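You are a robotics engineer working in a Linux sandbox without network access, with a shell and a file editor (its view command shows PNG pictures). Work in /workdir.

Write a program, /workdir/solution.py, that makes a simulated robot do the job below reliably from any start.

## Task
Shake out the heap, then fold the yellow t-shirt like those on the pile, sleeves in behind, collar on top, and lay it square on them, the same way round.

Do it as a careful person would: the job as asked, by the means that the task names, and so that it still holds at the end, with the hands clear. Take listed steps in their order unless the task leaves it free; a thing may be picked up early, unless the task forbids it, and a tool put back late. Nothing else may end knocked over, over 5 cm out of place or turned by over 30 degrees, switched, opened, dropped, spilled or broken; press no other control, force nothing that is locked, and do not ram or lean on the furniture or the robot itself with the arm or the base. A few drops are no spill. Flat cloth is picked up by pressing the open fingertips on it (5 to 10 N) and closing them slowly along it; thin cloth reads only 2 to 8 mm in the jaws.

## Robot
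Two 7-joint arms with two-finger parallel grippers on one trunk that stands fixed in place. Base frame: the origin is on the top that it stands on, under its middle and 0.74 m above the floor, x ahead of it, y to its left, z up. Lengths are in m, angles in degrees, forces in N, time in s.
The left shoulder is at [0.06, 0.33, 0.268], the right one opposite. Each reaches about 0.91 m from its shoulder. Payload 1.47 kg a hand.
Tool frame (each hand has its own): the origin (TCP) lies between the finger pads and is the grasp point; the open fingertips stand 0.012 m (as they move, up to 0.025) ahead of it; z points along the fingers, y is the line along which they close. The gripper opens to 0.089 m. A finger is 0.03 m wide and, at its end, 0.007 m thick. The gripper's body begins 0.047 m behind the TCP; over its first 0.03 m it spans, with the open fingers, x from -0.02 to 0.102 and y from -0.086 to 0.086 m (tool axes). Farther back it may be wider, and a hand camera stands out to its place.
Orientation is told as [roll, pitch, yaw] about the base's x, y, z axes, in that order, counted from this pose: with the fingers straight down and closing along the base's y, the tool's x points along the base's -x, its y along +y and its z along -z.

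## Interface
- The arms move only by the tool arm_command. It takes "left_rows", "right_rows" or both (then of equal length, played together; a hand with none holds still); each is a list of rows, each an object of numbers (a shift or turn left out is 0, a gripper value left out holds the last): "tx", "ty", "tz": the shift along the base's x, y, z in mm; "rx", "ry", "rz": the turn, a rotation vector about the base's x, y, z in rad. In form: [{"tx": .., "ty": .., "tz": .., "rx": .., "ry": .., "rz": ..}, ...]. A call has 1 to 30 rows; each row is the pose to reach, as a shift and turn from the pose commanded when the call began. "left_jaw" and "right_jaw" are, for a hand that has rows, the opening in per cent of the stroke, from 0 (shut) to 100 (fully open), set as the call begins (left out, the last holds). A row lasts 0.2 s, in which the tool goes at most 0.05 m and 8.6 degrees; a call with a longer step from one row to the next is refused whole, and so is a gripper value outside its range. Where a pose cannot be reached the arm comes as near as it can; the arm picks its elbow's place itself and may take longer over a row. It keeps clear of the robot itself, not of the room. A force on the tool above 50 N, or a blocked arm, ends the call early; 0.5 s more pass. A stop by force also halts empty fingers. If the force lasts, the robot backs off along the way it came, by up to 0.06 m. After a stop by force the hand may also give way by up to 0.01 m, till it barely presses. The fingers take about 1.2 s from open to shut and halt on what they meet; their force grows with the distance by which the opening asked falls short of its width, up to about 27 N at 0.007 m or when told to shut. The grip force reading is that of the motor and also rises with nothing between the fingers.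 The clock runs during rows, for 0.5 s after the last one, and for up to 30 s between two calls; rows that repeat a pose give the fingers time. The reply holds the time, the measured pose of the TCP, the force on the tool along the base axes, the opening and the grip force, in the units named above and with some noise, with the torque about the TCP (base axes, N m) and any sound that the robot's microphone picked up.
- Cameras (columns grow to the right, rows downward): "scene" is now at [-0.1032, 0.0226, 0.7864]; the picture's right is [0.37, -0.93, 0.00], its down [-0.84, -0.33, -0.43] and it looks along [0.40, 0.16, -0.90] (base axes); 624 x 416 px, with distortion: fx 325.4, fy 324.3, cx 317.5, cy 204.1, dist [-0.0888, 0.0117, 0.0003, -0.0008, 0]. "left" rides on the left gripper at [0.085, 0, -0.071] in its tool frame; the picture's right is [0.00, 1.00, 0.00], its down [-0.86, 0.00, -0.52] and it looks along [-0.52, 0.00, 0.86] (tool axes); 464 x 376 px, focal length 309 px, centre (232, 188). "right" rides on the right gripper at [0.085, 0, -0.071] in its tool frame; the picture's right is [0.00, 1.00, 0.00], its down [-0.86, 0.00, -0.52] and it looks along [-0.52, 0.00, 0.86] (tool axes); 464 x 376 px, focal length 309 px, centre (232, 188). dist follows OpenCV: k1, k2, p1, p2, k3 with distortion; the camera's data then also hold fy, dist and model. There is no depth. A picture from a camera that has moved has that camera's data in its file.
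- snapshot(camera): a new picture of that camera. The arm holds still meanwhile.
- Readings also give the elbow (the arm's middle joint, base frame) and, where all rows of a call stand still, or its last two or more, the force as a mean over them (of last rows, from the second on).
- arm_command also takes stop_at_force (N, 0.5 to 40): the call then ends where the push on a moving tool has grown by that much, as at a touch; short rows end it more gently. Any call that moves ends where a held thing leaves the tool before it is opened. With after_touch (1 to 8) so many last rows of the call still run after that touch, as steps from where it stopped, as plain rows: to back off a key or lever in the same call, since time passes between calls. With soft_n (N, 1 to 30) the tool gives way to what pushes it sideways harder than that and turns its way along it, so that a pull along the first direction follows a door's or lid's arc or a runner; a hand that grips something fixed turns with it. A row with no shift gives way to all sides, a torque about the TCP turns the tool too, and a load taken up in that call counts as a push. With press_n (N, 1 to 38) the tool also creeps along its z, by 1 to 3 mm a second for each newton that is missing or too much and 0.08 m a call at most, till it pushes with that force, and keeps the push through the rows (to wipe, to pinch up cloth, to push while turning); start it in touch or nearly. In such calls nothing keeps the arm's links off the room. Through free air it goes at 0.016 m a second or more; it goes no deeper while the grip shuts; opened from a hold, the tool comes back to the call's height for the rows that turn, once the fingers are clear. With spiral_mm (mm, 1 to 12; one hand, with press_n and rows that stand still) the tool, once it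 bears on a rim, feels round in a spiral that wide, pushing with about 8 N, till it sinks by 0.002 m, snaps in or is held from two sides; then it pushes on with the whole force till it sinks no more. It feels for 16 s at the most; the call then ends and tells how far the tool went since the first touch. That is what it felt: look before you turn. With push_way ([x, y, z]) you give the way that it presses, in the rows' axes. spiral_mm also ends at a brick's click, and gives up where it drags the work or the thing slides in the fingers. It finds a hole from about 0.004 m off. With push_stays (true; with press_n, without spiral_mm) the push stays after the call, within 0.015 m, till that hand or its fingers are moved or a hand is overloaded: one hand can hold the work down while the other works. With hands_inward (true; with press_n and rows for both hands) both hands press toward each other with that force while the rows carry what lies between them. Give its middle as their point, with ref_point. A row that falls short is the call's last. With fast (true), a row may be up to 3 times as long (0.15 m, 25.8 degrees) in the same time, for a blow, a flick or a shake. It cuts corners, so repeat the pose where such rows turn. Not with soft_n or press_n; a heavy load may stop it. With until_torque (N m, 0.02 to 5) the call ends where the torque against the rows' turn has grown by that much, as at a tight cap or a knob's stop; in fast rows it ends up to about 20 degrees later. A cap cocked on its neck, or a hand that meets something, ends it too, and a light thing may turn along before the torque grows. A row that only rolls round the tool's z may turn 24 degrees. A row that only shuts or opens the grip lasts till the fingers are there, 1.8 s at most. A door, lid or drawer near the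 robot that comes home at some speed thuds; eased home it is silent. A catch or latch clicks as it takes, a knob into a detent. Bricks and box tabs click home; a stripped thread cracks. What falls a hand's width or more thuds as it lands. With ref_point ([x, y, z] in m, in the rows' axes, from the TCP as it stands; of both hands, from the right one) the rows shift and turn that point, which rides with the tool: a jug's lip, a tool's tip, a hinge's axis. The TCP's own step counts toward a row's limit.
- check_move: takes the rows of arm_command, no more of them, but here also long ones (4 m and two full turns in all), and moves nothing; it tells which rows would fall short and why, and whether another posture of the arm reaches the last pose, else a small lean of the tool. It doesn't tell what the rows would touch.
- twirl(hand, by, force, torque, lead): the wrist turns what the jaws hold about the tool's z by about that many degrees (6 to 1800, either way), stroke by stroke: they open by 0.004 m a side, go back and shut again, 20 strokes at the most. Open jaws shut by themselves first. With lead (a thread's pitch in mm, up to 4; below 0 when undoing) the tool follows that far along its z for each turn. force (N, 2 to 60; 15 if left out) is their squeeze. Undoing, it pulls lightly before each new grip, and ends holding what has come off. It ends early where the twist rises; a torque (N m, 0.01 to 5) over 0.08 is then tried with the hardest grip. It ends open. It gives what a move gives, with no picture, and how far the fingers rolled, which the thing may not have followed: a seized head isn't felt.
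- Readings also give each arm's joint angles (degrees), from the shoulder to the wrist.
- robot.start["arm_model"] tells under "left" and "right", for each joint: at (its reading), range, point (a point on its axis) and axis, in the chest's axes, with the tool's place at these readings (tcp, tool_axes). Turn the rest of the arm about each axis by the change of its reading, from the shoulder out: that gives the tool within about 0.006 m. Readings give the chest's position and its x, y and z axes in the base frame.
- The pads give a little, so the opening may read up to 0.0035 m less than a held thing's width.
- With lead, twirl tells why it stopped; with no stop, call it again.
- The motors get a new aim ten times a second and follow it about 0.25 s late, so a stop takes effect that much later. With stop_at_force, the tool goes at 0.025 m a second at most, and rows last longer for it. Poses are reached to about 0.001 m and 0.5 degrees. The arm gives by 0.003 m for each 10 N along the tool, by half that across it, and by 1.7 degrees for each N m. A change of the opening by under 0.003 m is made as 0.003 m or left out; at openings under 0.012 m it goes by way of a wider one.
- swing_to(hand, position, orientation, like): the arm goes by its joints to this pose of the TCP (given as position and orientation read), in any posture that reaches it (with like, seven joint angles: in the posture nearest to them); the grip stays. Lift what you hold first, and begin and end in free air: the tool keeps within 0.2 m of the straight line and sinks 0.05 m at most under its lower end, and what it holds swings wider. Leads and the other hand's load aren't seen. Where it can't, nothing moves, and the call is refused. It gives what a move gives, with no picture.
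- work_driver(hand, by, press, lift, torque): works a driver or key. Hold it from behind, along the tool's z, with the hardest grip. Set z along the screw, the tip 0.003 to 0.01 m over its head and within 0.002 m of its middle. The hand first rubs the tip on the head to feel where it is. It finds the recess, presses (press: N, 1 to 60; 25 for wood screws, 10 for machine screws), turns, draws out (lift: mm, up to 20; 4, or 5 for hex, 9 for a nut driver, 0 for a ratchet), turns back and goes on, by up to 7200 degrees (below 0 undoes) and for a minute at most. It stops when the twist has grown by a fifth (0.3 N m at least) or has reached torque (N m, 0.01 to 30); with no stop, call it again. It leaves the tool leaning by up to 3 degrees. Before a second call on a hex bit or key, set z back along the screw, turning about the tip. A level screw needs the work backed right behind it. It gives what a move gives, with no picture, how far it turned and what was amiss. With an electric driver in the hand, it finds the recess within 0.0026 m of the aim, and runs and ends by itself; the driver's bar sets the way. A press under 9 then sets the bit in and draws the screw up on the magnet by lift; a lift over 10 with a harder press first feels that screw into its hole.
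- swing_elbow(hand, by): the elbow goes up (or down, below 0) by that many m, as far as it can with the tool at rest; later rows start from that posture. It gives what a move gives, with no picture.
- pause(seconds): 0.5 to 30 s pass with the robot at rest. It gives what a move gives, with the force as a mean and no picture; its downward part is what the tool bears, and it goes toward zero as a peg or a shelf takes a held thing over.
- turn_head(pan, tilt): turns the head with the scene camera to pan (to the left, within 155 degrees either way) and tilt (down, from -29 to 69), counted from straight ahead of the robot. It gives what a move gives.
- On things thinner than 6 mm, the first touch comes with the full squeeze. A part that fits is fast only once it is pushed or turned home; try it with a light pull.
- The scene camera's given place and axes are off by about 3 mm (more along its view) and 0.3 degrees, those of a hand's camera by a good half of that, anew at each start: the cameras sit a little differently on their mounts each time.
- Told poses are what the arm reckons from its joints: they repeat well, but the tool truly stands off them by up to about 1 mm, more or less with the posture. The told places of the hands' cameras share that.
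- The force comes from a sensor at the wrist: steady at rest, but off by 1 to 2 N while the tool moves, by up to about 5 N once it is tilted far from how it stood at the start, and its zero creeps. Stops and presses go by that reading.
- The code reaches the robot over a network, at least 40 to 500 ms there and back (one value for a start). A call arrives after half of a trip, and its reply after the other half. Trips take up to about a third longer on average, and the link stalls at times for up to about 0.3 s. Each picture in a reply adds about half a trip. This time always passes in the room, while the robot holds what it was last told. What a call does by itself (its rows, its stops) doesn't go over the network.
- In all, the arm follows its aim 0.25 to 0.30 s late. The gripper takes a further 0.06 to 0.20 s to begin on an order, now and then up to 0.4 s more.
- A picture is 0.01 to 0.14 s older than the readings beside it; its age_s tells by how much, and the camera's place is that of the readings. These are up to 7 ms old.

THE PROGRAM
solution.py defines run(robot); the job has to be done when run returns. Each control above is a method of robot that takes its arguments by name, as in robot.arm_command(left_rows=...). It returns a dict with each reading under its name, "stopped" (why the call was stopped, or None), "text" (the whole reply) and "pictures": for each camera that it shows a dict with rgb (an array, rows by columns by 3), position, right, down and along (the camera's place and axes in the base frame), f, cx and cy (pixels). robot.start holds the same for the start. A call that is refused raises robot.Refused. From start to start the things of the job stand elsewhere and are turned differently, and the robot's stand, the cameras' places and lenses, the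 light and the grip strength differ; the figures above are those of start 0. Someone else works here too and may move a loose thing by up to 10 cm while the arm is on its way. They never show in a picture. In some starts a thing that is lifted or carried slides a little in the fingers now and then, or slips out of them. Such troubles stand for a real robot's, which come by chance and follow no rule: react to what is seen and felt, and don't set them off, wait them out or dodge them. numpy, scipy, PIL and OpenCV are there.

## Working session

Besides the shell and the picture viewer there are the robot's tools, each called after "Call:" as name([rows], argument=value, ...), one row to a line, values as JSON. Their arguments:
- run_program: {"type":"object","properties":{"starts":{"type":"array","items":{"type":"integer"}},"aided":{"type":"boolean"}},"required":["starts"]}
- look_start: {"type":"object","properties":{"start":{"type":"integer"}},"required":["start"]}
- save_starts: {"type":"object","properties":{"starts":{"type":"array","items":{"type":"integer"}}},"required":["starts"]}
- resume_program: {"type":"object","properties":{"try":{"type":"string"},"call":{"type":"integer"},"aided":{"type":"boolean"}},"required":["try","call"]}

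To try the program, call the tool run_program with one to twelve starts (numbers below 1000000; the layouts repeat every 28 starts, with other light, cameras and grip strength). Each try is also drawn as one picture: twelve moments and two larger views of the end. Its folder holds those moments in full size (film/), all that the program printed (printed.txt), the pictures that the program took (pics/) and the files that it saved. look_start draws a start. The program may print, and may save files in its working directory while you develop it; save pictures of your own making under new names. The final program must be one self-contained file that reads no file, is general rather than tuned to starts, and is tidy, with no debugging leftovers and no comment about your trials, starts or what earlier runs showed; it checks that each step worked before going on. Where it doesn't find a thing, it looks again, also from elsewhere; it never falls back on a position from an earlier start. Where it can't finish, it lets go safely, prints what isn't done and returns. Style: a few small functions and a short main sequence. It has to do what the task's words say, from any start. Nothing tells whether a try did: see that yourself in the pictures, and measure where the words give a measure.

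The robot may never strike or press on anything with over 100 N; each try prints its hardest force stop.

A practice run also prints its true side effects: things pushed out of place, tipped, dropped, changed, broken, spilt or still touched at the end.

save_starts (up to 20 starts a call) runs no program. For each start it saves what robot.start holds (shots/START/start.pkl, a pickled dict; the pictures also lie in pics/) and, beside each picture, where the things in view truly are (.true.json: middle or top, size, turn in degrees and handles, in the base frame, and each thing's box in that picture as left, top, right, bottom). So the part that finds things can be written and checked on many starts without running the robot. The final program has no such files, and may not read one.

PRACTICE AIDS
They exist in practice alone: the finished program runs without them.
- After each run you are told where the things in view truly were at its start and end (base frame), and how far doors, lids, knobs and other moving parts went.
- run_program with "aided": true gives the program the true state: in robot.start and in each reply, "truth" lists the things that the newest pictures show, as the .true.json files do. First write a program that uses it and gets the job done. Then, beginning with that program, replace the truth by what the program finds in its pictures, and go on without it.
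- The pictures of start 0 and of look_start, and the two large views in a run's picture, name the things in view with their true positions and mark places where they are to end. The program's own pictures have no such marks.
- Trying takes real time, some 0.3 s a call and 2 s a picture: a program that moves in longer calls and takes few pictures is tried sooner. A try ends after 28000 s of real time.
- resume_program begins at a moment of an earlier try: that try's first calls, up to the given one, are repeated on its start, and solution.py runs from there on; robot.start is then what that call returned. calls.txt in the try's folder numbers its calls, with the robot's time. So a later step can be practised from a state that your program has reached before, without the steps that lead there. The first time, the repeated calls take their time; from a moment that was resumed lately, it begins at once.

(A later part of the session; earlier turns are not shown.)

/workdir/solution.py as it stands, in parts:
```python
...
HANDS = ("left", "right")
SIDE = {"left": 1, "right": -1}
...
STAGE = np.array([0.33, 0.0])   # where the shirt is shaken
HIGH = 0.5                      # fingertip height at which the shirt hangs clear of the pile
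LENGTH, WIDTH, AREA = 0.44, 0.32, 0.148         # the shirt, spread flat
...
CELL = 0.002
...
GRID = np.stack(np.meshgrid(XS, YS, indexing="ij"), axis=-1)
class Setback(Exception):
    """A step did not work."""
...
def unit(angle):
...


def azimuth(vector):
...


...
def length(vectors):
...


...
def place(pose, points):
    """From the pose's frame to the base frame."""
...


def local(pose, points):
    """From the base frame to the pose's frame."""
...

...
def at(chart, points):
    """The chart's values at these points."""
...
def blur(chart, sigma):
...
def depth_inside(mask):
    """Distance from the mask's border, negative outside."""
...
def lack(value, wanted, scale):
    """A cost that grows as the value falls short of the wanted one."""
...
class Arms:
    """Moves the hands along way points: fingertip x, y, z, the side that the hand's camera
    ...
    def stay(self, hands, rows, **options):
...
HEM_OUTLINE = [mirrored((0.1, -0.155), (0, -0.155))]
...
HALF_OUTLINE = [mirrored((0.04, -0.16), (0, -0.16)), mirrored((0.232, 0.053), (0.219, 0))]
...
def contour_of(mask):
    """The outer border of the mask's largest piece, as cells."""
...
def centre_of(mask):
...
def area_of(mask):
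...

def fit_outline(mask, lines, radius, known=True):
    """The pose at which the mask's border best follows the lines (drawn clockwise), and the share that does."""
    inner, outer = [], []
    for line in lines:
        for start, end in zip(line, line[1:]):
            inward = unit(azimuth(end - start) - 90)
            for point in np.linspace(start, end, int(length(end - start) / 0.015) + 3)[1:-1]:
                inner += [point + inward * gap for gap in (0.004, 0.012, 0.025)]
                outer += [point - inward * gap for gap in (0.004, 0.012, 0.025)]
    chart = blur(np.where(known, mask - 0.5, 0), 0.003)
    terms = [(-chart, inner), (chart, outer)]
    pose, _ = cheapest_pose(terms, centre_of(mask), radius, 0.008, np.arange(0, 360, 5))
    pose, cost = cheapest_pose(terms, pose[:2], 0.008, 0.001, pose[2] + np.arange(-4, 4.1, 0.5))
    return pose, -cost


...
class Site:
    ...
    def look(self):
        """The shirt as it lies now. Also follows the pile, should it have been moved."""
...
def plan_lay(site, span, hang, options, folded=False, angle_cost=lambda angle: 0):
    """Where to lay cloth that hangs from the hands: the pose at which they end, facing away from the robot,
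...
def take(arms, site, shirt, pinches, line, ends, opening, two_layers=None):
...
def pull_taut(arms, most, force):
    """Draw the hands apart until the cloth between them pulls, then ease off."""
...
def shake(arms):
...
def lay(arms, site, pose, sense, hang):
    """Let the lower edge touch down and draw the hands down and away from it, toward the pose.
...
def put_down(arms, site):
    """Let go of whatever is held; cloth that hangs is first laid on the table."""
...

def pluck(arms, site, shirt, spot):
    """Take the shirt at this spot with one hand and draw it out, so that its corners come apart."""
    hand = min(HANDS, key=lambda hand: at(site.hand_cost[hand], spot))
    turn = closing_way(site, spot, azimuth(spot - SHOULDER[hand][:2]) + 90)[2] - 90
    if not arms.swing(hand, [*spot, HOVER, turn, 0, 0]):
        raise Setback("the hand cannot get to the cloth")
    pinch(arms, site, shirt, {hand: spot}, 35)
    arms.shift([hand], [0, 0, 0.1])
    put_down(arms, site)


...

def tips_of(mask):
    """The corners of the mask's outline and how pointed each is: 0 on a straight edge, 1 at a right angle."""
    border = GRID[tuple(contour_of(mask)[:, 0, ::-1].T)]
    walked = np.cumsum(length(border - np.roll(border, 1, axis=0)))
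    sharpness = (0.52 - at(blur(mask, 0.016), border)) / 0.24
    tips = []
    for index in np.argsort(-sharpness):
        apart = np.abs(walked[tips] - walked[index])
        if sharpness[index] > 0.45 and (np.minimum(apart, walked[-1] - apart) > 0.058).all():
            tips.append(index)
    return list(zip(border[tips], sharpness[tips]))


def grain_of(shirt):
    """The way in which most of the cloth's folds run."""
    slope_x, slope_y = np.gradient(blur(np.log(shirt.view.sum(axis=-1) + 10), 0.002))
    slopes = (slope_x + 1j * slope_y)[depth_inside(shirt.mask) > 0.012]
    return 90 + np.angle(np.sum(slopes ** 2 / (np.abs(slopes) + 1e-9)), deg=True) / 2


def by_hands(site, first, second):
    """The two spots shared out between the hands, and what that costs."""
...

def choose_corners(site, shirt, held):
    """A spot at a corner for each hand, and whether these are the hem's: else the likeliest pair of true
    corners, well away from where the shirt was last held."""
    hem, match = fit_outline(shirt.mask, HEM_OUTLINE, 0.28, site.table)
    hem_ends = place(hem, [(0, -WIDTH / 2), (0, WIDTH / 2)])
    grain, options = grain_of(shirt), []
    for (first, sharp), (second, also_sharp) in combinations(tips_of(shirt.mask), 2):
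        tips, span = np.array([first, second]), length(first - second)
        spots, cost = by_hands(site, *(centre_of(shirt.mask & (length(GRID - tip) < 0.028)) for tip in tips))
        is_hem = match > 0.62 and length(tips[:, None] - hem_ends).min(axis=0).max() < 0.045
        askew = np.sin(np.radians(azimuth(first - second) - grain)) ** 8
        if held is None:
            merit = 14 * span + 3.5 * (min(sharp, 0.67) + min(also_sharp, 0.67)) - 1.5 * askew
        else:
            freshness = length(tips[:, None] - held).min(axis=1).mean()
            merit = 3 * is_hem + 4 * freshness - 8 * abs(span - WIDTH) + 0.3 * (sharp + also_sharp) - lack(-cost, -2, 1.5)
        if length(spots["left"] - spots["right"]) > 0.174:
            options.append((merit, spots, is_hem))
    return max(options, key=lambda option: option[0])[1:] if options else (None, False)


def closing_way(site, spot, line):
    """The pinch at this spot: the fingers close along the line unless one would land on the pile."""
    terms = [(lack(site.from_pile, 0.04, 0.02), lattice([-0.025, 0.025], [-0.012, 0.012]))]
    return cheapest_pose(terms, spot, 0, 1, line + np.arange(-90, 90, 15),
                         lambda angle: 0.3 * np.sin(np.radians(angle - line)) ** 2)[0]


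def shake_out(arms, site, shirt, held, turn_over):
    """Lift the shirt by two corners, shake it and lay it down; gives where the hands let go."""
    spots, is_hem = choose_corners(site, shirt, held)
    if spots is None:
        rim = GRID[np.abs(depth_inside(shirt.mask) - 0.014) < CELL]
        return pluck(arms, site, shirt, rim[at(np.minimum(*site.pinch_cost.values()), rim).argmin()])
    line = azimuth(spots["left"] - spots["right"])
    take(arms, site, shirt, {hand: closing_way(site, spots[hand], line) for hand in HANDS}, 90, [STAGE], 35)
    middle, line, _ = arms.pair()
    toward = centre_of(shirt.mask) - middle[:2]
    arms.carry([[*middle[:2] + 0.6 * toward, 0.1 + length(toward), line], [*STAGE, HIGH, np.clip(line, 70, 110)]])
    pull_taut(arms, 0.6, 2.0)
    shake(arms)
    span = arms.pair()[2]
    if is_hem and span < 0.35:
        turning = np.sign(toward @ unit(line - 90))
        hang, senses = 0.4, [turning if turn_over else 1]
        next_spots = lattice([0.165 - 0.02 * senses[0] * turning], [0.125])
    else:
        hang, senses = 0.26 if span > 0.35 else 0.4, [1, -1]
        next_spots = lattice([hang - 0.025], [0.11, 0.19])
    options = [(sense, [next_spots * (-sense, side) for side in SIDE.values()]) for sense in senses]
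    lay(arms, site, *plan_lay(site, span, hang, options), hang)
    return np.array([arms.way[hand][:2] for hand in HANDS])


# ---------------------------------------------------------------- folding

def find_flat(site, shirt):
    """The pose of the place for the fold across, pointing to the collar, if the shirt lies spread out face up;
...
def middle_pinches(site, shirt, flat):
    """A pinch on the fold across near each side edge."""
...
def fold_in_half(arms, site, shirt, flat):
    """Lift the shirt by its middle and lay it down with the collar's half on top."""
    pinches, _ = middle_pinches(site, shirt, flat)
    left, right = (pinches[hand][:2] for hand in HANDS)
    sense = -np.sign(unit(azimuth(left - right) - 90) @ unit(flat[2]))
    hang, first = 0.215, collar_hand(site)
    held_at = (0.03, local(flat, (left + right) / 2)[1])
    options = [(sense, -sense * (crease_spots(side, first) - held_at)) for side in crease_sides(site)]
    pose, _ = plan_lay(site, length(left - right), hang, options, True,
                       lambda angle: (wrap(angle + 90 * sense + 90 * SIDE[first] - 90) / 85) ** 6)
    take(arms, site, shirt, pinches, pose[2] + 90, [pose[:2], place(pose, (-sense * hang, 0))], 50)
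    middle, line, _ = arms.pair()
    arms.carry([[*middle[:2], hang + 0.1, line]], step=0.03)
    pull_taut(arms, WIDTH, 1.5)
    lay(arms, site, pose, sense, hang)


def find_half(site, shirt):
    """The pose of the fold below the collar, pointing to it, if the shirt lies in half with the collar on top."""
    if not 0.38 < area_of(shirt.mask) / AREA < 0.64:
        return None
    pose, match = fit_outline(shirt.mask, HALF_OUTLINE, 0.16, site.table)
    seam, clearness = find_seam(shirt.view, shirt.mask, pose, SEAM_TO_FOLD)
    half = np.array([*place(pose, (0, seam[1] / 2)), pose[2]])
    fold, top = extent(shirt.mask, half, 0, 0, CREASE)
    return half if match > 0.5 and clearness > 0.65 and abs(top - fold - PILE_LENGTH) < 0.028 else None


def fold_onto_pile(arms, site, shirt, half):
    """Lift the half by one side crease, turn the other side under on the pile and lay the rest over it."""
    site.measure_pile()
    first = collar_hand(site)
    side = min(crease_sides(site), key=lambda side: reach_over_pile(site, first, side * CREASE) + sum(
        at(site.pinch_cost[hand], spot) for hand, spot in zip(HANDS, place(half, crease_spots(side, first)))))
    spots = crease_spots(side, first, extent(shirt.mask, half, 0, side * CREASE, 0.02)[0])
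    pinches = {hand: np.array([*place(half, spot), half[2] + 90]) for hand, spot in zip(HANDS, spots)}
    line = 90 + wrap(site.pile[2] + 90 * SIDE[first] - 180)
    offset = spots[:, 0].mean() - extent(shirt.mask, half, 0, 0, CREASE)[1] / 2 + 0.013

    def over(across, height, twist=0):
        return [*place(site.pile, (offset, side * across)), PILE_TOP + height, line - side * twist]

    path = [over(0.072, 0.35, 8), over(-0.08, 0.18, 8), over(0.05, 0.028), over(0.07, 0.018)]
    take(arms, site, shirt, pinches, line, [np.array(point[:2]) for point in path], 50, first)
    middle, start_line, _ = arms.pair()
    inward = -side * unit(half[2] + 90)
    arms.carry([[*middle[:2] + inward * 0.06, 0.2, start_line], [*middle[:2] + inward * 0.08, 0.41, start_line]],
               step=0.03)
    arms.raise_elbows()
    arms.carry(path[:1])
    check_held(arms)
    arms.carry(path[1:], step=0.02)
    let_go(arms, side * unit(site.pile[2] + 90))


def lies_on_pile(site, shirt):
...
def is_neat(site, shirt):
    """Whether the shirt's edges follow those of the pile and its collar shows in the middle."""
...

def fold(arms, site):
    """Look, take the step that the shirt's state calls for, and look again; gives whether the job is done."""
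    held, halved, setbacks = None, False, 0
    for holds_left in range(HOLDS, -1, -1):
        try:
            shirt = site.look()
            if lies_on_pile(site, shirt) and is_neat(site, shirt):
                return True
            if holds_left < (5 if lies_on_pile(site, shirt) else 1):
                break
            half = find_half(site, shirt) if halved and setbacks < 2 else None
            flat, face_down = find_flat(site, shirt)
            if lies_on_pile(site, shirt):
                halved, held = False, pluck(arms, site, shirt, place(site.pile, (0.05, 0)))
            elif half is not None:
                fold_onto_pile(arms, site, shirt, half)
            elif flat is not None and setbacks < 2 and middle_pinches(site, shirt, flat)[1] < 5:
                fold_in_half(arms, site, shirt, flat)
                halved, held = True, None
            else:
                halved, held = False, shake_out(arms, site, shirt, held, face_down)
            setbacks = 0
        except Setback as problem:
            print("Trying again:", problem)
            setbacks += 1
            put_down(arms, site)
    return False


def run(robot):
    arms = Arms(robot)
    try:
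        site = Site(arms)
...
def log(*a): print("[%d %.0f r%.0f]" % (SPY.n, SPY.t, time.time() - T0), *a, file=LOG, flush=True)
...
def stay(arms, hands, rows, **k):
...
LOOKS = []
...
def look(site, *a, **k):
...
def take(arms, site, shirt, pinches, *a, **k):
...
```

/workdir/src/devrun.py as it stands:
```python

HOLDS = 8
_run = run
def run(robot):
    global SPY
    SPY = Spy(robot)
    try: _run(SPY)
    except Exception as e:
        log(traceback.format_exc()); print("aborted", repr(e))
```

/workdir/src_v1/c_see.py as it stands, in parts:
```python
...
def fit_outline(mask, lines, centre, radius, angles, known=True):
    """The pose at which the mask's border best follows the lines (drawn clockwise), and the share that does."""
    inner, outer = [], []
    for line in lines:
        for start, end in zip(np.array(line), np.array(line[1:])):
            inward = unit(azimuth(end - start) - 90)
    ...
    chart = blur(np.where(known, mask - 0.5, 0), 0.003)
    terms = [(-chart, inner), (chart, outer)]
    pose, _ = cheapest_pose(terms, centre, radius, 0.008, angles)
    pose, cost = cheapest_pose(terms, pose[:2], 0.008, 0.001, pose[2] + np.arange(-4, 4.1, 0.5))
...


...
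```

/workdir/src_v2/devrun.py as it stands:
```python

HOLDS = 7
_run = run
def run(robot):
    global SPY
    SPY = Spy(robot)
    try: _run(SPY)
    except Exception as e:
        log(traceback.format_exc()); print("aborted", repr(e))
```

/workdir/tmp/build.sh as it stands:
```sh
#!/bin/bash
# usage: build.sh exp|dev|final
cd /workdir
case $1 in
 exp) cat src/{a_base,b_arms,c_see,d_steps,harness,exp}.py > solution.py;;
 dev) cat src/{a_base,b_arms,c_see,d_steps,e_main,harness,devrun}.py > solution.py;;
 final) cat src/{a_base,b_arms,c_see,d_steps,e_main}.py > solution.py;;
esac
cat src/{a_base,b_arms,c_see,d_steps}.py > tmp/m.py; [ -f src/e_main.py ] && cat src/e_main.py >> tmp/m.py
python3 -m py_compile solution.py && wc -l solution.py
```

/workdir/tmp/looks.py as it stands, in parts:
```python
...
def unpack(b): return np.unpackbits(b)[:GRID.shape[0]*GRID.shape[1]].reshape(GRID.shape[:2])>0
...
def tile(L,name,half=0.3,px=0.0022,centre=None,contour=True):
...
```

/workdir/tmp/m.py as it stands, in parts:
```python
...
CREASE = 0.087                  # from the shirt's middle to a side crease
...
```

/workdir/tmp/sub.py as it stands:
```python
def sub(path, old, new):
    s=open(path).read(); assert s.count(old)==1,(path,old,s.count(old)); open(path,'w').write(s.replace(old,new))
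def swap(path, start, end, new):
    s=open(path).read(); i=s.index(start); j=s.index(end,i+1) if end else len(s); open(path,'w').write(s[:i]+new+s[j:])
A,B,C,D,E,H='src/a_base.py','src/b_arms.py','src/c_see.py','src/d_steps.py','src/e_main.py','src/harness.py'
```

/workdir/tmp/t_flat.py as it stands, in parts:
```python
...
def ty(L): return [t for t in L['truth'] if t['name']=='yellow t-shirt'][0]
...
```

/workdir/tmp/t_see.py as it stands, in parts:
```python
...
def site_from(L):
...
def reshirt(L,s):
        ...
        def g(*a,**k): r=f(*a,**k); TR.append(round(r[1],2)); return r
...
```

```bash
cd /workdir && cp -r src src_v3 && cat > /tmp/e.py <<'E'
exec(open('tmp/sub.py').read())
swap(D,"def tips_of(mask):","def grain_of(",'''def tips_of(mask):
    """The corners of the mask's outline and how pointed each is: 0 on a straight edge, 1 at a right angle."""
    border = GRID[tuple(contour_of(mask)[:, 0, ::-1].T)]
    walked = np.cumsum(length(border - np.roll(border, 1, axis=0)))
    sharpness = (0.52 - at(blur(mask, 0.016), border)) / 0.24
    tips = [sharpness.argmax()]
    for index in np.argsort(-sharpness):
        apart = np.abs(walked[tips] - walked[index])
        if sharpness[index] > 0.3 and (np.minimum(apart, walked[-1] - apart) > 0.058).all():
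            tips.append(index)
    return border[tips], sharpness[tips]


''')
swap(D,"def choose_corners(","def closing_way(",'''def rate_tips(tips, held):
    """How far each tip is to be trusted as a true corner of the shirt, for having hung lowest and for
    having been held as one; None if the shirt has not hung open."""
    if held is None:
        return None, None
    drop = np.abs(local([*held[0, :2], azimuth(held[0] - held[1])], tips)[:, 1])
    lowest = np.clip(1 + (drop - drop.max()) / 0.1, 0, 1)
    kept = (0.9 * held[:, 2] * (length(tips[:, None] - held[:, :2]) < 0.06)).max(axis=1)
    return (lowest, np.maximum(lowest, kept)) if drop.max() > 0.17 else (None, None)


def choose_corners(site, shirt, held):
    """A spot for each hand with the trust that it is a true corner, and whether the two are the hem's.
    Of a heap the pointed ends of its folds are taken; after that the hem, or else the tip that hung lowest
    together with a trusted one."""
    tips, sharpness = tips_of(shirt.mask)
    lowest, trust = rate_tips(tips, held)
    hem, match = fit_outline(shirt.mask, HEM_OUTLINE, 0.28, site.table)
    on_hem = length(tips[:, None] - place(hem, [(0, -WIDTH / 2), (0, WIDTH / 2)])).min(axis=1) < 0.045
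    grain, options = grain_of(shirt), []
    for pair in map(list, combinations(range(len(tips)), 2)):
        between = tips[pair[0]] - tips[pair[1]]
        spots, cost = by_hands(site, *(np.array([*centre_of(shirt.mask & (length(GRID - tips[index]) < 0.028)),
                                                 0.5 if trust is None else trust[index]]) for index in pair))
        is_hem = match > 0.62 and on_hem[pair].all() and (
            area_of(shirt.mask) > 0.62 * AREA or (trust is not None and lowest[pair].max() > 0.3))
        if trust is None:
            askew = np.sin(np.radians(azimuth(between) - grain)) ** 12
            merit = (length(between) / 0.31) ** 3 + 3 * sharpness[pair].clip(max=0.67).sum() - askew - lack(-cost, -9, 3)
        else:
            merit = ((lowest[pair] + trust[pair[::-1]]).max() + 0.3 * sharpness[pair].sum()
                     - 2 * abs(length(between) - WIDTH) - lack(-cost, -2, 1.5))
        if length(between) > 0.19:
            options.append((merit + 3 * is_hem, spots, is_hem))
    if not options:
        raise Setback("no two corners lie far enough apart")
    return max(options, key=lambda option: option[0])[1:]


''')
swap(D,"def shake_out(","# ---------------------------------------------------------------- folding",'''def shake_out(arms, site, shirt, held, turn_over):
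    """Lift the shirt by two corners, shake it and lay it down; gives these corners' places and the trust in them."""
    spots, is_hem = choose_corners(site, shirt, held)
    line = azimuth(spots["left"] - spots["right"])
    take(arms, site, shirt, {hand: closing_way(site, spots[hand][:2], line) for hand in HANDS}, 90, [STAGE], 35)
    middle, line, _ = arms.pair()
    toward = centre_of(shirt.mask) - middle[:2]
    arms.carry([[*middle[:2] + 0.6 * toward, 0.1 + length(toward), line], [*STAGE, HIGH, np.clip(line, 70, 110)]])
    pull_taut(arms, 0.6, 2.0)
    shake(arms)
    span = arms.pair()[2]
    hang, senses = 0.26 if span > 0.37 else 0.4, [1, -1]
    if is_hem and span < 0.35:
        turning = np.sign(toward @ unit(line - 90))
        senses = [turning if turn_over else 1]
        next_spots = np.array([(0.165 - 0.02 * senses[0] * turning, 0.125)])
    elif 0.37 < span < 0.45:
        next_spots = np.array([(hang - 0.025, 0.11), (hang - 0.025, 0.19)])
    else:
        next_spots = np.array([(hang - 0.04, 0.06), (0, span / 2)])
    options = [(sense, [next_spots * (-sense, side) for side in SIDE.values()]) for sense in senses]
    pose, sense = plan_lay(site, span, hang, options)
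    lay(arms, site, pose, sense, hang)
    return np.array([[*place(pose, (0, SIDE[hand] * span / 2)), spots[hand][2]] for hand in HANDS])


''')
sub(D,'''def pluck(arms, site, shirt, spot):
    """Take the shirt at this spot with one hand and draw it out, so that its corners come apart."""
''','''def pluck(arms, site, shirt):
    """Take the shirt with one hand and draw it out, so that it leaves the pile and its corners come apart."""
    rim = GRID[np.abs(depth_inside(shirt.mask) - 0.014) < CELL]
    spot = rim[at(np.minimum(*site.pinch_cost.values()), rim).argmin()]
    if lies_on_pile(site, shirt):
        spot = place(site.pile, (0.04, 0))
''')
# the half is sought round the way it was laid
sub(C,"def fit_outline(mask, lines, radius, known=True):","def fit_outline(mask, lines, radius, known=True, angles=range(0, 360, 5)):")
sub(C,"0.008, np.arange(0, 360, 5))","0.008, angles)")
sub(D,'''    """Lift the shirt by its middle and lay it down with the collar's half on top."""''','''    """Lift the shirt by its middle and lay it down with the collar's half on top; gives the way to the collar."""''')
sub(D,'''    pull_taut(arms, WIDTH, 1.5)
    lay(arms, site, pose, sense, hang)
''','''    pull_taut(arms, WIDTH, 1.5)
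    lay(arms, site, pose, sense, hang)
    return azimuth(-sense * unit(pose[2]))
''')
sub(D,"def find_half(site, shirt):","def find_half(site, shirt, heading):")
sub(D,"fit_outline(shirt.mask, HALF_OUTLINE, 0.16, site.table)","fit_outline(shirt.mask, HALF_OUTLINE, 0.16, site.table, heading + np.arange(-40, 41, 4))")
sub(D,"path = [over(0.072, 0.35, 8), over(-0.08, 0.18, 8), over(0.05, 0.028), over(0.07, 0.018)]","path = [over(0.06, 0.35, 4), over(-0.097, 0.18, 4), over(0.048, 0.028), over(0.068, 0.018)]")
swap(E,"def fold(arms, site):","def run(",'''def fold(arms, site):
    """Look, take the step that the shirt's state calls for, and look again; gives whether the job is done."""
    held, heading, setbacks = None, None, 0
    for holds_left in range(HOLDS, -1, -1):
        try:
            shirt = site.look()
            if lies_on_pile(site, shirt) and is_neat(site, shirt):
                return True
            if holds_left < (8 if lies_on_pile(site, shirt) else 1):
                break
            half = None if heading is None else find_half(site, shirt, heading)
            flat, face_down = find_flat(site, shirt)
            if lies_on_pile(site, shirt) or setbacks >= 2:
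                held, heading = None, None
                pluck(arms, site, shirt)
            elif half is not None:
                fold_onto_pile(arms, site, shirt, half)
            elif flat is not None and middle_pinches(site, shirt, flat)[1] < 5:
                held, heading = None, fold_in_half(arms, site, shirt, flat)
            else:
                held, heading = shake_out(arms, site, shirt, held, face_down), None
            setbacks = 0
        except Setback as problem:
            print("Trying again:", problem)
            setbacks += 1
            if any(map(arms.holds, HANDS)):
                held = None
            put_down(arms, site)
    return False


''')
E
python3 /tmp/e.py && cat > src/exp2.py <<'E'

_cc = choose_corners
def choose_corners(site, shirt, held):
    if len(LOOKS) > 1 or not WRONG: return _cc(site, shirt, held)
    tips, sh = tips_of(shirt.mask); good = _cc(site, shirt, held)[0]; ops = []
    for a, b in combinations(tips, 2):
        spots, cost = by_hands(site, *(np.array([*centre_of(shirt.mask & (length(GRID - t) < 0.028)), 0.5]) for t in (a, b)))
        if length(a - b) > 0.19 and cost < 6 and max(min(length(spots[h][:2] - g[:2]) for g in good.values()) for h in HANDS) > 0.05: ops.append(spots)
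    log("WRONG", len(ops))
    return (ops[START % len(ops)] if ops else good), False
_carry = Arms.carry
def carry(arms, path, **k):
    if k.get("step") == 0.02 and len(path) == 3:
        mode = ("same", "pull", "shake")[START % 3]; log("MODE", mode)
        top = [*arms.pair()[0], arms.pair()[1]]; P = np.array(path); out = unit(azimuth(P[0, :2] - P[2, :2]))
        if mode == "shake":
            shake(arms); arms.stay(HANDS, 8)
        else:
            Q = P.copy()
            if mode == "pull":
                Q[:2, :2] += out * 0.03; _carry(arms, [[*top[:2] + out * 0.03, *top[2:]]])
            _carry(arms, Q, **k)
            _carry(arms, [[*P[2, :2] + out * 0.04, 0.17, P[2, 3]], [*P[2, :2] + out * 0.11, 0.3, P[2, 3]], [*P[2, :2] + out * 0.09, 0.42, P[2, 3]], top]); arms.stay(HANDS, 3)
    _carry(arms, path, **k)
Arms.carry = carry
WRONG = True
E
cat >> tmp/build.sh <<'E'
[ "$1" = exp2 ] && cat src/{a_base,b_arms,c_see,d_steps,e_main,harness,exp2,devrun}.py > solution.py && python3 -m py_compile solution.py
true
E
sed -i 's/^HOLDS = .*/HOLDS = 11/' src/devrun.py; bash tmp/build.sh exp2; cat > tmp/t_cc.py <<'E'
"""t_cc.py PATTERN: choice at look 0 against the truth"""
import sys,json; sys.path.insert(0,'/workdir/tmp')
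from t_see import *
bad=0;n=0
for pat in sys.argv[1:]:
  for d in sorted(glob.glob('/workdir/runs/'+pat)):
    try: L=pickle.load(open(d+'/looks.pkl','rb'))[0]; L['truth']=json.load(open('/workdir/shots/%d/pics/000_scene.true.json'%(int(d.split('start')[-1])%28)))['things']; t=ty(L)
    except Exception: continue
    s=site_from(L); sh=reshirt(L,s); C=np.array(t['own_corners'])[2:,:2]
    sp,hem=choose_corners(s,sh,None); P=np.array([sp[h][:2] for h in HANDS]); e=length(P[:,None]-C).min(0); n+=1
    c=by_hands(s,*P)[1]
    if e[0]>0.03 or e[1]>0.055 or c>7 or length(P[0]-P[1])<0.174: print(d[-12:],np.round(e,3),round(c,1),round(length(P[0]-P[1]),3))
print(n)
E
python3 tmp/t_cc.py '01[689]*' '02*'
```

```text
991 solution.py
65
```

```bash
cd /workdir && cat > /tmp/e.py <<'E'
exec(open('tmp/sub.py').read())
sub(D,'''    line = azimuth(spots["left"] - spots["right"])
    take(arms, site, shirt, {hand: closing_way(site, spots[hand][:2], line) for hand in HANDS}, 90, [STAGE], 35)
''','''    between = (spots["left"] - spots["right"])[:2]
    line, room = azimuth(between), between * max(0.177 / length(between) - 1, 0) / 2
    pinches = {hand: closing_way(site, spots[hand][:2] + SIDE[hand] * room, line) for hand in HANDS}
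    take(arms, site, shirt, pinches, 90, [STAGE], 35)
''')
E
python3 /tmp/e.py; bash tmp/build.sh exp2; cat > tmp/t_rec.py <<'E'
"""t_rec.py RUN...: what the present choice would take on saved looks (held from the log is not known: uses last pinches' lay)"""
import sys,re; sys.path.insert(0,'/workdir/tmp')
from t_see import *
ims=[]
for d in sys.argv[1:]:
    Ls=pickle.load(open(d+'/looks.pkl','rb')); txt=open(d+'/log.txt').read().split(' LOOK ')[1:]; held=None
    for i,L in enumerate(Ls):
        s=site_from(L); sh=reshirt(L,s)
        try:
            sp,hem=choose_corners(s,sh,held); l=azimuth(sp['left']-sp['right']); L['pinches']={h:closing_way(s,sp[h][:2],l) for h in HANDS}
            ims.append(tile(L,d[-3:]+':%d %s %.1f %.1f'%(i,'hem' if hem else '',sp['left'][2],sp['right'][2]),px=0.0026))
        except Setback as e: print(e)
        g=re.search(r'before let_go l \[([^\]]*)\].*\| r \[([^\]]*)\]',txt[i])
        held=np.array([[*map(float,g.group(k).split(',')[:2]),0.7] for k in (1,2)]) if g else None
ims+=[ims[0]*0]*(-len(ims)%8)
cv2.imwrite('/workdir/tmp/a.png',np.vstack([np.hstack(ims[i:i+8]) for i in range(0,len(ims),8)]))
E
python3 tmp/t_rec.py runs/024_start224 runs/024_start234 runs/024_start249; timeout 500 python3 tmp/fake.py 3 2>&1 | tail -5
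```

```text
1042 solution.py
Not done: the shirt does not lie neatly folded on the pile.
```

View /workdir/tmp/a.png

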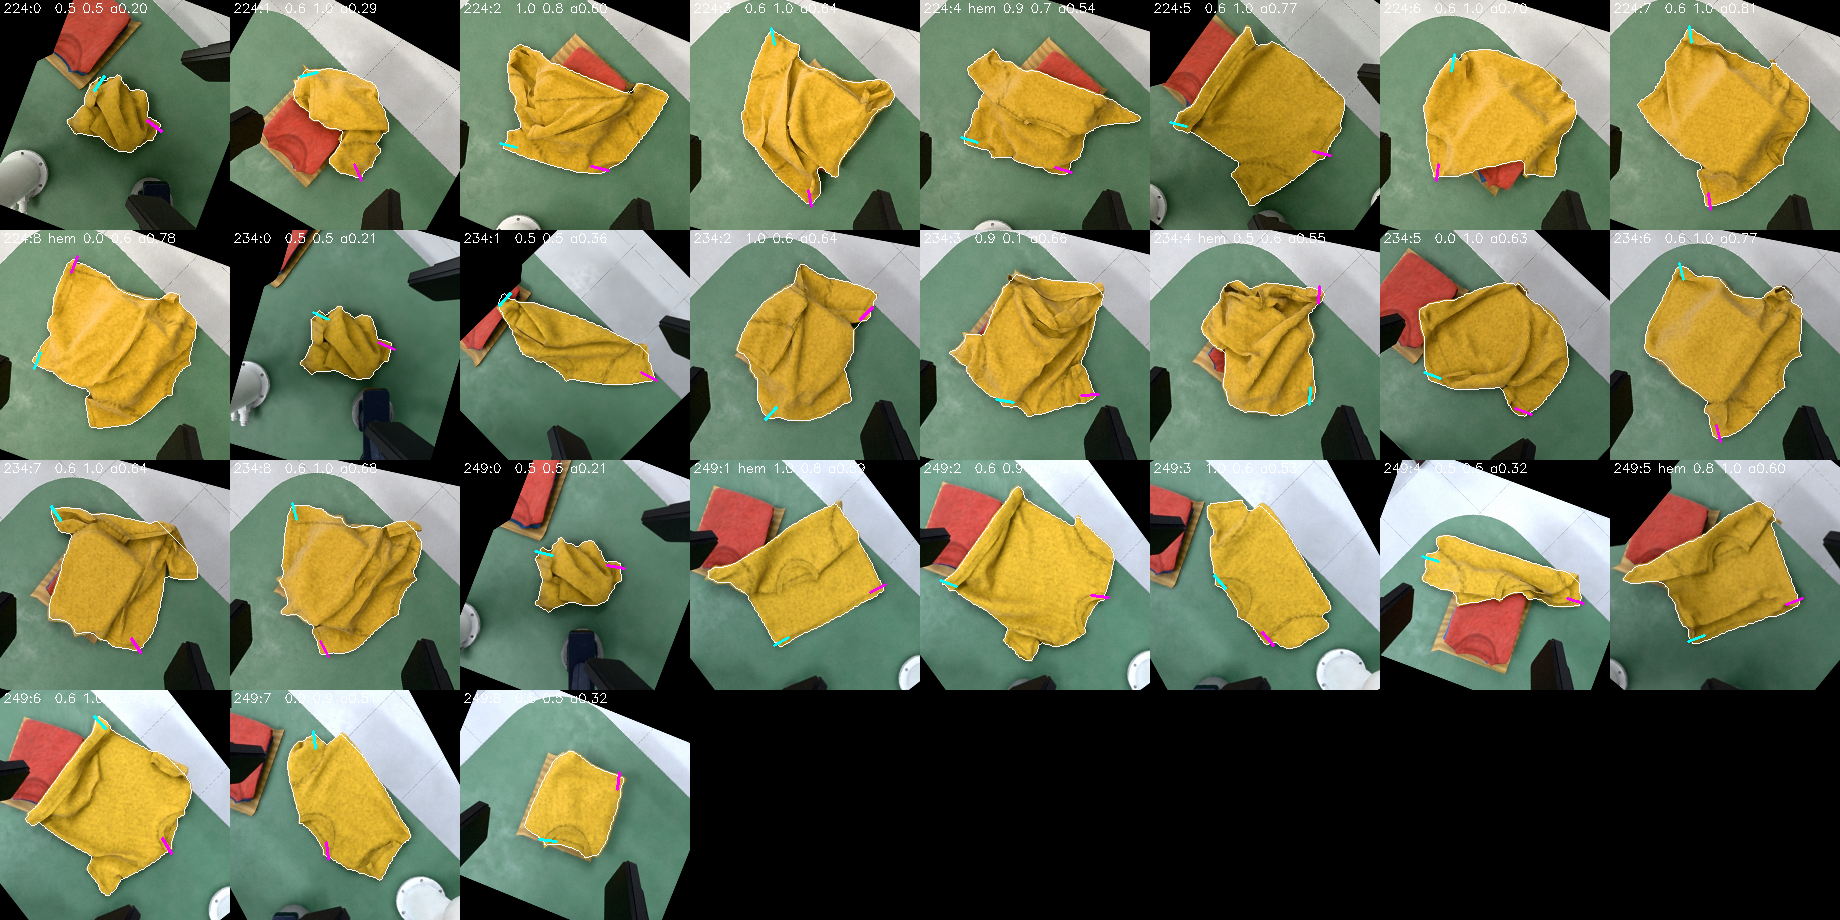

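Call:
run_program(starts=[252,253,265,274,276,277,262,255,261,272,260,266], aided=true)

```text
start 252: the program ran to its end; ended at 417 s after 186 calls; force stops 0; side effects: none; picture: runs/025_start252/film.png
truly, at the start (base frame, m): yellow t-shirt middle [0.213, 0.093, 0.028], its own corners (two of the hem, then the upper outer ends) [[0.227, 0.029, 0.002], [0.291, 0.095, 0.002], [0.3, 0.135, 0.001], [0.162, 0.015, 0.001]], the middle of its top edge [0.184, 0.19, 0.002], 20% lying open; folded red t-shirt middle [0.451, 0.178, 0.039], turned 49.0 degrees; folded blue t-shirt middle [0.446, 0.191, 0.018], turned 46.0 degrees; bamboo board middle [0.449, 0.185, 0.004], turned 48.0 degrees
truly, at the end (base frame, m): yellow t-shirt middle [0.459, 0.18, 0.062], its own corners (two of the hem, then the upper outer ends) [[0.442, 0.216, 0.06], [0.423, 0.273, 0.051], [0.432, 0.152, 0.053], [0.446, 0.241, 0.061]], the middle of its top edge [0.377, 0.27, 0.049], 30% lying open
Done: the shirt lies folded on the pile.

start 253: the program ran to its end; ended at 641 s after 255 calls; force stops 0; side effects: none; picture: runs/025_start253/film.png
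truly, at the start (base frame, m): yellow t-shirt middle [0.229, 0.05, 0.028], its own corners (two of the hem, then the upper outer ends) [[0.268, -0.002, 0.002], [0.298, 0.085, 0.002], [0.29, 0.125, 0.001], [0.214, -0.042, 0.001]], the middle of its top edge [0.162, 0.127, 0.002], 21% lying open; folded red t-shirt middle [0.495, 0.1, 0.039], turned 44.0 degrees; folded blue t-shirt middle [0.495, 0.114, 0.018], turned 41.0 degrees; bamboo board middle [0.493, 0.107, 0.004], turned 42.0 degrees
truly, at the end (base frame, m): yellow t-shirt middle [0.241, 0.014, 0.008], its own corners (two of the hem, then the upper outer ends) [[0.1, 0.138, 0.009], [0.091, -0.13, 0.012], [0.36, -0.136, 0.027], [0.343, 0.228, 0.004]], the middle of its top edge [0.42, 0.02, 0.005], 74% lying open
Trying again: the hands cannot get to the cloth
Trying again: the hands cannot get to the cloth
Not done: the shirt does not lie neatly folded on the pile.

start 265: the program ran to its end; ended at 290 s after 135 calls; force stops 0; side effects: none; picture: runs/025_start265/film.png
truly, at the start (base frame, m): yellow t-shirt middle [0.161, 0.086, 0.028], its own corners (two of the hem, then the upper outer ends) [[0.182, 0.024, 0.002], [0.238, 0.097, 0.002], [0.243, 0.138, 0.001], [0.118, 0.004, 0.001]], the middle of its top edge [0.122, 0.181, 0.002], 21% lying open; folded red t-shirt middle [0.477, 0.183, 0.039], turned 46.0 degrees; folded blue t-shirt middle [0.475, 0.196, 0.018], turned 44.0 degrees; bamboo board middle [0.475, 0.19, 0.004], turned 45.0 degrees
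truly, at the end (base frame, m): yellow t-shirt middle [0.481, 0.183, 0.063], its own corners (two of the hem, then the upper outer ends) [[0.392, 0.233, 0.051], [0.428, 0.255, 0.051], [0.484, 0.152, 0.051], [0.483, 0.22, 0.065]], the middle of its top edge [0.409, 0.264, 0.055], 29% lying open
Trying again: the hands cannot get to the cloth
Done: the shirt lies folded on the pile.

start 274: the program ran to its end; ended at 595 s after 279 calls; force stops 0; side effects: none; picture: runs/025_start274/film.png
truly, at the start (base frame, m): yellow t-shirt middle [0.255, -0.014, 0.028], its own corners (two of the hem, then the upper outer ends) [[0.292, -0.068, 0.002], [0.325, 0.017, 0.002], [0.319, 0.058, 0.001], [0.237, -0.106, 0.001]], the middle of its top edge [0.19, 0.065, 0.002], 21% lying open; folded red t-shirt middle [0.464, 0.116, 0.039], turned 23.0 degrees; folded blue t-shirt middle [0.465, 0.125, 0.018], turned 20.0 degrees; bamboo board middle [0.464, 0.124, 0.004], turned 22.0 degrees
truly, at the end (base frame, m): yellow t-shirt middle [0.386, -0.005, 0.018], its own corners (two of the hem, then the upper outer ends) [[0.336, 0.21, 0.021], [0.245, 0.088, 0.008], [0.347, -0.095, 0.002], [0.348, 0.047, 0.036]], the middle of its top edge [0.506, -0.13, 0.005], 32% lying open
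Not done: the shirt does not lie neatly folded on the pile.

start 276: the program ran to its end; ended at 665 s after 277 calls; force stops 0; side effects: none; picture: runs/025_start276/film.png
truly, at the start (base frame, m): yellow t-shirt middle [0.315, 0.013, 0.028], its own corners (two of the hem, then the upper outer ends) [[0.354, -0.039, 0.002], [0.385, 0.048, 0.002], [0.377, 0.088, 0.001], [0.3, -0.079, 0.001]], the middle of its top edge [0.248, 0.09, 0.002], 21% lying open; folded red t-shirt middle [0.453, 0.214, 0.039], turned 45.0 degrees; folded blue t-shirt middle [0.452, 0.228, 0.018], turned 42.0 degrees; bamboo board middle [0.451, 0.221, 0.004], turned 43.0 degrees
truly, at the end (base frame, m): yellow t-shirt middle [0.365, 0.048, 0.014], its own corners (two of the hem, then the upper outer ends) [[0.446, -0.168, -0.023], [0.182, -0.133, 0.002], [0.239, 0.17, 0.001], [0.575, 0.053, 0.016]], the middle of its top edge [0.369, 0.199, 0.051], 79% lying open
Not done: the shirt does not lie neatly folded on the pile.

start 277: the program ran to its end; ended at 347 s after 156 calls; force stops 0; side effects: none; picture: runs/025_start277/film.png
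truly, at the start (base frame, m): yellow t-shirt middle [0.187, 0.019, 0.028], its own corners (two of the hem, then the upper outer ends) [[0.23, -0.03, 0.002], [0.254, 0.058, 0.002], [0.243, 0.098, 0.001], [0.179, -0.074, 0.001]], the middle of its top edge [0.115, 0.092, 0.002], 20% lying open; folded red t-shirt middle [0.441, 0.168, 0.039], turned 71.0 degrees; folded blue t-shirt middle [0.436, 0.181, 0.018], turned 68.0 degrees; bamboo board middle [0.436, 0.174, 0.004], turned 70.0 degrees
truly, at the end (base frame, m): yellow t-shirt middle [0.45, 0.165, 0.066], its own corners (two of the hem, then the upper outer ends) [[0.333, 0.134, 0.053], [0.404, 0.148, 0.051], [0.419, 0.159, 0.051], [0.443, 0.218, 0.073]], the middle of its top edge [0.335, 0.198, 0.051], 27% lying open
Done: the shirt lies folded on the pile.

start 262: the program ran to its end; ended at 287 s after 135 calls; force stops 0; side effects: none; picture: runs/025_start262/film.png
truly, at the start (base frame, m): yellow t-shirt middle [0.162, 0.069, 0.028], its own corners (two of the hem, then the upper outer ends) [[0.192, 0.011, 0.002], [0.236, 0.091, 0.002], [0.235, 0.132, 0.001], [0.132, -0.019, 0.001]], the middle of its top edge [0.109, 0.156, 0.002], 20% lying open; folded red t-shirt middle [0.487, 0.258, 0.039], turned 54.0 degrees; folded blue t-shirt middle [0.478, 0.268, 0.018], turned 51.0 degrees; bamboo board middle [0.484, 0.265, 0.004], turned 52.0 degrees
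truly, at the end (base frame, m): yellow t-shirt middle [0.495, 0.259, 0.063], its own corners (two of the hem, then the upper outer ends) [[0.396, 0.285, 0.051], [0.45, 0.299, 0.052], [0.456, 0.258, 0.051], [0.485, 0.312, 0.069]], the middle of its top edge [0.394, 0.323, 0.051], 30% lying open
Trying again: the hands cannot get to the cloth
Done: the shirt lies folded on the pile.

start 255: the program ran to its end; ended at 542 s after 258 calls; force stops 0; side effects: none; picture: runs/025_start255/film.png
truly, at the start (base frame, m): yellow t-shirt middle [0.437, -0.016, 0.028], its own corners (two of the hem, then the upper outer ends) [[0.5, -0.033, 0.002], [0.471, 0.054, 0.002], [0.44, 0.08, 0.001], [0.482, -0.098, 0.001]], the middle of its top edge [0.337, 0.003, 0.002], 20% lying open; folded red t-shirt middle [0.459, 0.33, 0.039], turned 109.0 degrees; folded blue t-shirt middle [0.446, 0.331, 0.018], turned 107.0 degrees; bamboo board middle [0.451, 0.331, 0.004], turned 108.0 degrees
truly, at the end (base frame, m): yellow t-shirt middle [0.325, -0.019, 0.012], its own corners (two of the hem, then the upper outer ends) [[0.446, 0.06, 0.002], [0.275, -0.156, 0.005], [0.248, -0.146, 0.01], [0.462, 0.069, 0.026]], the middle of its top edge [0.423, -0.082, 0.003], 45% lying open
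Trying again: the hands cannot get to the cloth
Not done: the shirt does not lie neatly folded on the pile.

start 261: the program ran to its end; ended at 609 s after 268 calls; force stops 0; side effects: none; picture: runs/025_start261/film.png
truly, at the start (base frame, m): yellow t-shirt middle [0.416, -0.006, 0.028], its own corners (two of the hem, then the upper outer ends) [[0.481, -0.016, 0.002], [0.442, 0.067, 0.002], [0.408, 0.09, 0.001], [0.47, -0.082, 0.001]], the middle of its top edge [0.315, 0.002, 0.002], 20% lying open; folded red t-shirt middle [0.521, 0.239, 0.039], turned 74.0 degrees; folded blue t-shirt middle [0.514, 0.25, 0.018], turned 72.0 degrees; bamboo board middle [0.515, 0.244, 0.004], turned 73.0 degrees
truly, at the end (base frame, m): yellow t-shirt middle [0.4, -0.163, 0.009], its own corners (two of the hem, then the upper outer ends) [[0.179, -0.066, 0.002], [0.399, -0.006, 0.027], [0.611, -0.064, 0.007], [0.299, -0.368, 0.006]], the middle of its top edge [0.521, -0.268, 0.003], 76% lying open
Not done: the shirt does not lie neatly folded on the pile.

start 272: the program ran to its end; ended at 705 s after 269 calls; force stops 0; side effects: none; picture: runs/025_start272/film.png
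truly, at the start (base frame, m): yellow t-shirt middle [0.484, -0.093, 0.028], its own corners (two of the hem, then the upper outer ends) [[0.545, -0.119, 0.002], [0.527, -0.029, 0.002], [0.5, 0.002, 0.001], [0.518, -0.18, 0.001]], the middle of its top edge [0.388, -0.061, 0.002], 20% lying open; folded red t-shirt middle [0.524, 0.258, 0.039], turned 84.0 degrees; folded blue t-shirt middle [0.515, 0.272, 0.018], turned 81.0 degrees; bamboo board middle [0.518, 0.262, 0.004], turned 82.0 degrees
truly, at the end (base frame, m): yellow t-shirt middle [0.435, -0.081, 0.007], its own corners (two of the hem, then the upper outer ends) [[0.659, -0.003, 0.004], [0.488, 0.076, 0.012], [0.175, -0.029, 0.012], [0.529, -0.256, 0.014]], the middle of its top edge [0.342, -0.233, 0.002], 71% lying open
Not done: the shirt does not lie neatly folded on the pile.

start 260: the program ran to its end; ended at 297 s after 127 calls; force stops 0; side effects: none; picture: runs/025_start260/film.png
truly, at the start (base frame, m): yellow t-shirt middle [0.412, -0.04, 0.028], its own corners (two of the hem, then the upper outer ends) [[0.456, 0.008, 0.002], [0.365, 0.021, 0.002], [0.327, 0.006, 0.001], [0.505, -0.037, 0.001]], the middle of its top edge [0.349, -0.121, 0.002], 20% lying open; folded red t-shirt middle [0.248, 0.143, 0.039], turned 137.0 degrees; folded blue t-shirt middle [0.235, 0.14, 0.018], turned 134.0 degrees; bamboo board middle [0.241, 0.14, 0.004], turned 135.0 degrees
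truly, at the end (base frame, m): yellow t-shirt middle [0.256, 0.147, 0.064], its own corners (two of the hem, then the upper outer ends) [[0.22, 0.097, 0.051], [0.188, 0.108, 0.056], [0.268, 0.085, 0.069], [0.24, 0.151, 0.051]], the middle of its top edge [0.175, 0.061, 0.051], 29% lying open
Trying again: the hands cannot get to the cloth
Done: the shirt lies folded on the pile.

start 266: the program ran to its end; ended at 530 s after 203 calls; force stops 0; side effects: none; picture: runs/025_start266/film.png
truly, at the start (base frame, m): yellow t-shirt middle [0.365, 0.04, 0.028], its own corners (two of the hem, then the upper outer ends) [[0.416, -0.001, 0.002], [0.424, 0.091, 0.002], [0.407, 0.128, 0.001], [0.373, -0.053, 0.001]], the middle of its top edge [0.281, 0.099, 0.002], 21% lying open; folded red t-shirt middle [0.597, 0.171, 0.039], turned 46.0 degrees; folded blue t-shirt middle [0.595, 0.184, 0.018], turned 43.0 degrees; bamboo board middle [0.595, 0.178, 0.004], turned 45.0 degrees
truly, at the end (base frame, m): yellow t-shirt middle [0.6, 0.17, 0.063], its own corners (two of the hem, then the upper outer ends) [[0.546, 0.224, 0.053], [0.572, 0.253, 0.054], [0.578, 0.14, 0.051], [0.588, 0.207, 0.063]], the middle of its top edge [0.522, 0.254, 0.051], 29% lying open
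Done: the shirt lies folded on the pile.
```

```bash
cd /workdir && cat > tmp/seq.py <<'E'
"""seq.py PATTERN: per hold what was really taken (by the truth) and what came of it"""
import sys,re; sys.path.insert(0,'/workdir/tmp')
from t_flat import *
for pat in sys.argv[1:]:
  for d in sorted(glob.glob('/workdir/runs/'+pat)):
    Ls=pickle.load(open(d+'/looks.pkl','rb')); txt=open(d+'/log.txt').read().split(' LOOK ')[1:]; out=[]
    for i,(L,T) in enumerate(zip(Ls,txt)):
        s='%d:a%.0f'%(i,100*area_of(unpack(L['shirt']))/AREA)
        if L['pinches'] and L['truth'] and 'choose_corners' in T:
            t=ty(L); C=np.array([*t['own_corners'],t['neck']])[:,:2]; nm=[]
            for h in HANDS:
                dd=length(C-L['pinches'][h][:2]); nm.append(['H0','H1','S0','S1','N'][dd.argmin()] if dd.min()<0.055 else '?')
            s+=' '+'+'.join(nm)
        elif L['pinches']: s+=' CREASE' if re.search(r'find_half -> \[',T) else ' MID' if 'choose_corners' not in T else ' pair'
        if re.search(r'choose_corners.*True',T): s+='(hem)'
        if re.search(r'find_flat -> \[None, (np.)?True',T): s+='(down)'
        g=re.search(r'after pull_taut l \[([^\]]*)\].*\| r \[([^\]]*)\]',T)
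        if g and 'MID' not in s: s+=' %.2f'%length(np.subtract(*[list(map(float,g.group(k).split(',')[:2])) for k in (1,2)]))
        if 'SETBACK' in T: s+=' !'+re.search(r"SETBACK \('(.{18})",T).group(1)
        out.append(s)
    print(d.split('start')[-1],' | '.join(out))
E
python3 tmp/seq.py '025*'; python3 - <<'E'
import sys; sys.path.insert(0,'/workdir/tmp')
from looks import *
rows=[]
for s in (274,276,255,261,272,253):
    Ls=pickle.load(open('/workdir/runs/025_start%d/looks.pkl'%s,'rb')); t=[tile(L,'%d:%d'%(s,i),px=0.0031) for i,L in enumerate(Ls)][1:11]; rows.append(np.hstack(t+[t[0]*0]*(10-len(t))))
cv2.imwrite('/workdir/tmp/a.png',np.vstack(rows))
E
```

```text
252 0:a20 N+S1 0.29 | 1:a63 N+S1(hem) 0.30 | 2:a69 ?+H1 0.41 | 3:a50 H0+H1 0.25 | 4:a65 H0+S1(hem) 0.30 !a move of the arms | 5:a71 MID | 6:a46 CREASE | 7:a31
253 0:a20 N+H0 0.24 | 1:a44 S0+? 0.38 | 2:a50 H1+S1(hem) 0.48 | 3:a58 H1+S0 !the hands cannot g | 4:a58 H1+S0 !the hands cannot g | 5:a58 | 6:a35 S1+H1 0.48 | 7:a60 N+S0 0.20 | 8:a58 ?+S0(hem) 0.33 | 9:a72 S1+N 0.31 | 10:a80 H0+H1(hem)(down) 0.27 | 11:a75
255 0:a21 H1+S1 0.18 | 1:a31 ?+S0 0.40 | 2:a64 N+S0(hem) 0.26 | 3:a74 N+S0(hem)(down) 0.29 | 4:a83 H0+H1(hem)(down) 0.30 | 5:a83 H0+H1(hem)(down) 0.29 | 6:a91 H0+H1(hem)(down) 0.30 | 7:a85 H0+H1(hem)(down) 0.30 | 8:a88 H0+H1(hem)(down) 0.29 | 9:a81 MID | 10:a46 CREASE !the hands cannot g | 11:a46
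260 0:a21 H1+S1 !the hands cannot g | 1:a21 S0+S1 0.43 | 2:a68 H1+H0(hem) 0.29 | 3:a96 MID | 4:a55 CREASE | 5:a30
261 0:a21 H1+S1 0.18 | 1:a32 ?+N(hem) 0.24 | 2:a55 ?+N 0.41 | 3:a59 ?+? 0.27 | 4:a54 ?+?(hem) 0.29 | 5:a50 S1+? 0.40 | 6:a59 S0+? 0.33 | 7:a67 ?+S1 0.45 | 8:a68 H0+S1 0.33 | 9:a83 H0+S0 0.49 | 10:a68 H0+S1 0.31 | 11:a79
262 0:a21 H1+S1 !the hands cannot g | 1:a21 S0+S1 0.44 | 2:a66 H1+H0(hem) 0.29 | 3:a82 MID | 4:a52 CREASE | 5:a30
265 0:a21 H1+S1 !the hands cannot g | 1:a21 S0+S1 0.43 | 2:a54 H1+H0(hem) 0.28 | 3:a71 MID | 4:a50 CREASE | 5:a29
266 0:a21 N+H0 0.24 | 1:a38 S0+H1(hem) 0.33 | 2:a84 MID | 3:a55 S1+S0 0.48 | 4:a60 H0+H1(hem) 0.29 | 5:a86 H0+H1(hem)(down) 0.28 | 6:a79 MID | 7:a49 CREASE | 8:a30
272 0:a21 N+H0 0.24 | 1:a41 S0+H1 0.30 | 2:a81 S1+H1(down) 0.49 | 3:a57 S1+N 0.28 | 4:a77 S1+H1 0.47 | 5:a47 S0+H1 0.28 | 6:a62 S1+H1 0.45 | 7:a51 S1+H1 0.53 | 8:a58 N+S0 0.22 | 9:a66 H0+S0 0.51 | 10:a58 H0+S1 0.31 | 11:a74
274 0:a21 H1+S1 0.19 | 1:a31 | 2:a34 H1+N 0.40 | 3:a53 H0+S1 0.33 | 4:a81 H0+S0 0.50 | 5:a56 S1+S0 0.45 | 6:a61 H0+H1(hem) 0.26 | 7:a68 H1+N 0.33 | 8:a59 H0+N 0.45 | 9:a41 H1+N 0.36 | 10:a32 H0+N(hem) 0.38 | 11:a30
276 0:a20 N+S1 0.30 | 1:a80 N+S1(hem) 0.30 | 2:a67 ?+H1 0.43 | 3:a60 N+S0 0.20 | 4:a53 H0+H1(hem) 0.28 | 5:a77 H0+H1(hem)(down) 0.29 | 6:a82 H0+H1(hem)(down) 0.29 | 7:a75 S1+N(down) 0.25 | 8:a79 S1+N(hem)(down) 0.25 | 9:a66 ?+? 0.40 | 10:a58 ?+S1(hem) 0.33 | 11:a78
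277 0:a21 N+S1 0.29 | 1:a64 N+?(hem) 0.30 | 2:a76 ?+H1 0.27 | 3:a68 S0+H1(hem) 0.34 | 4:a85 MID | 5:a53 CREASE | 6:a28
```

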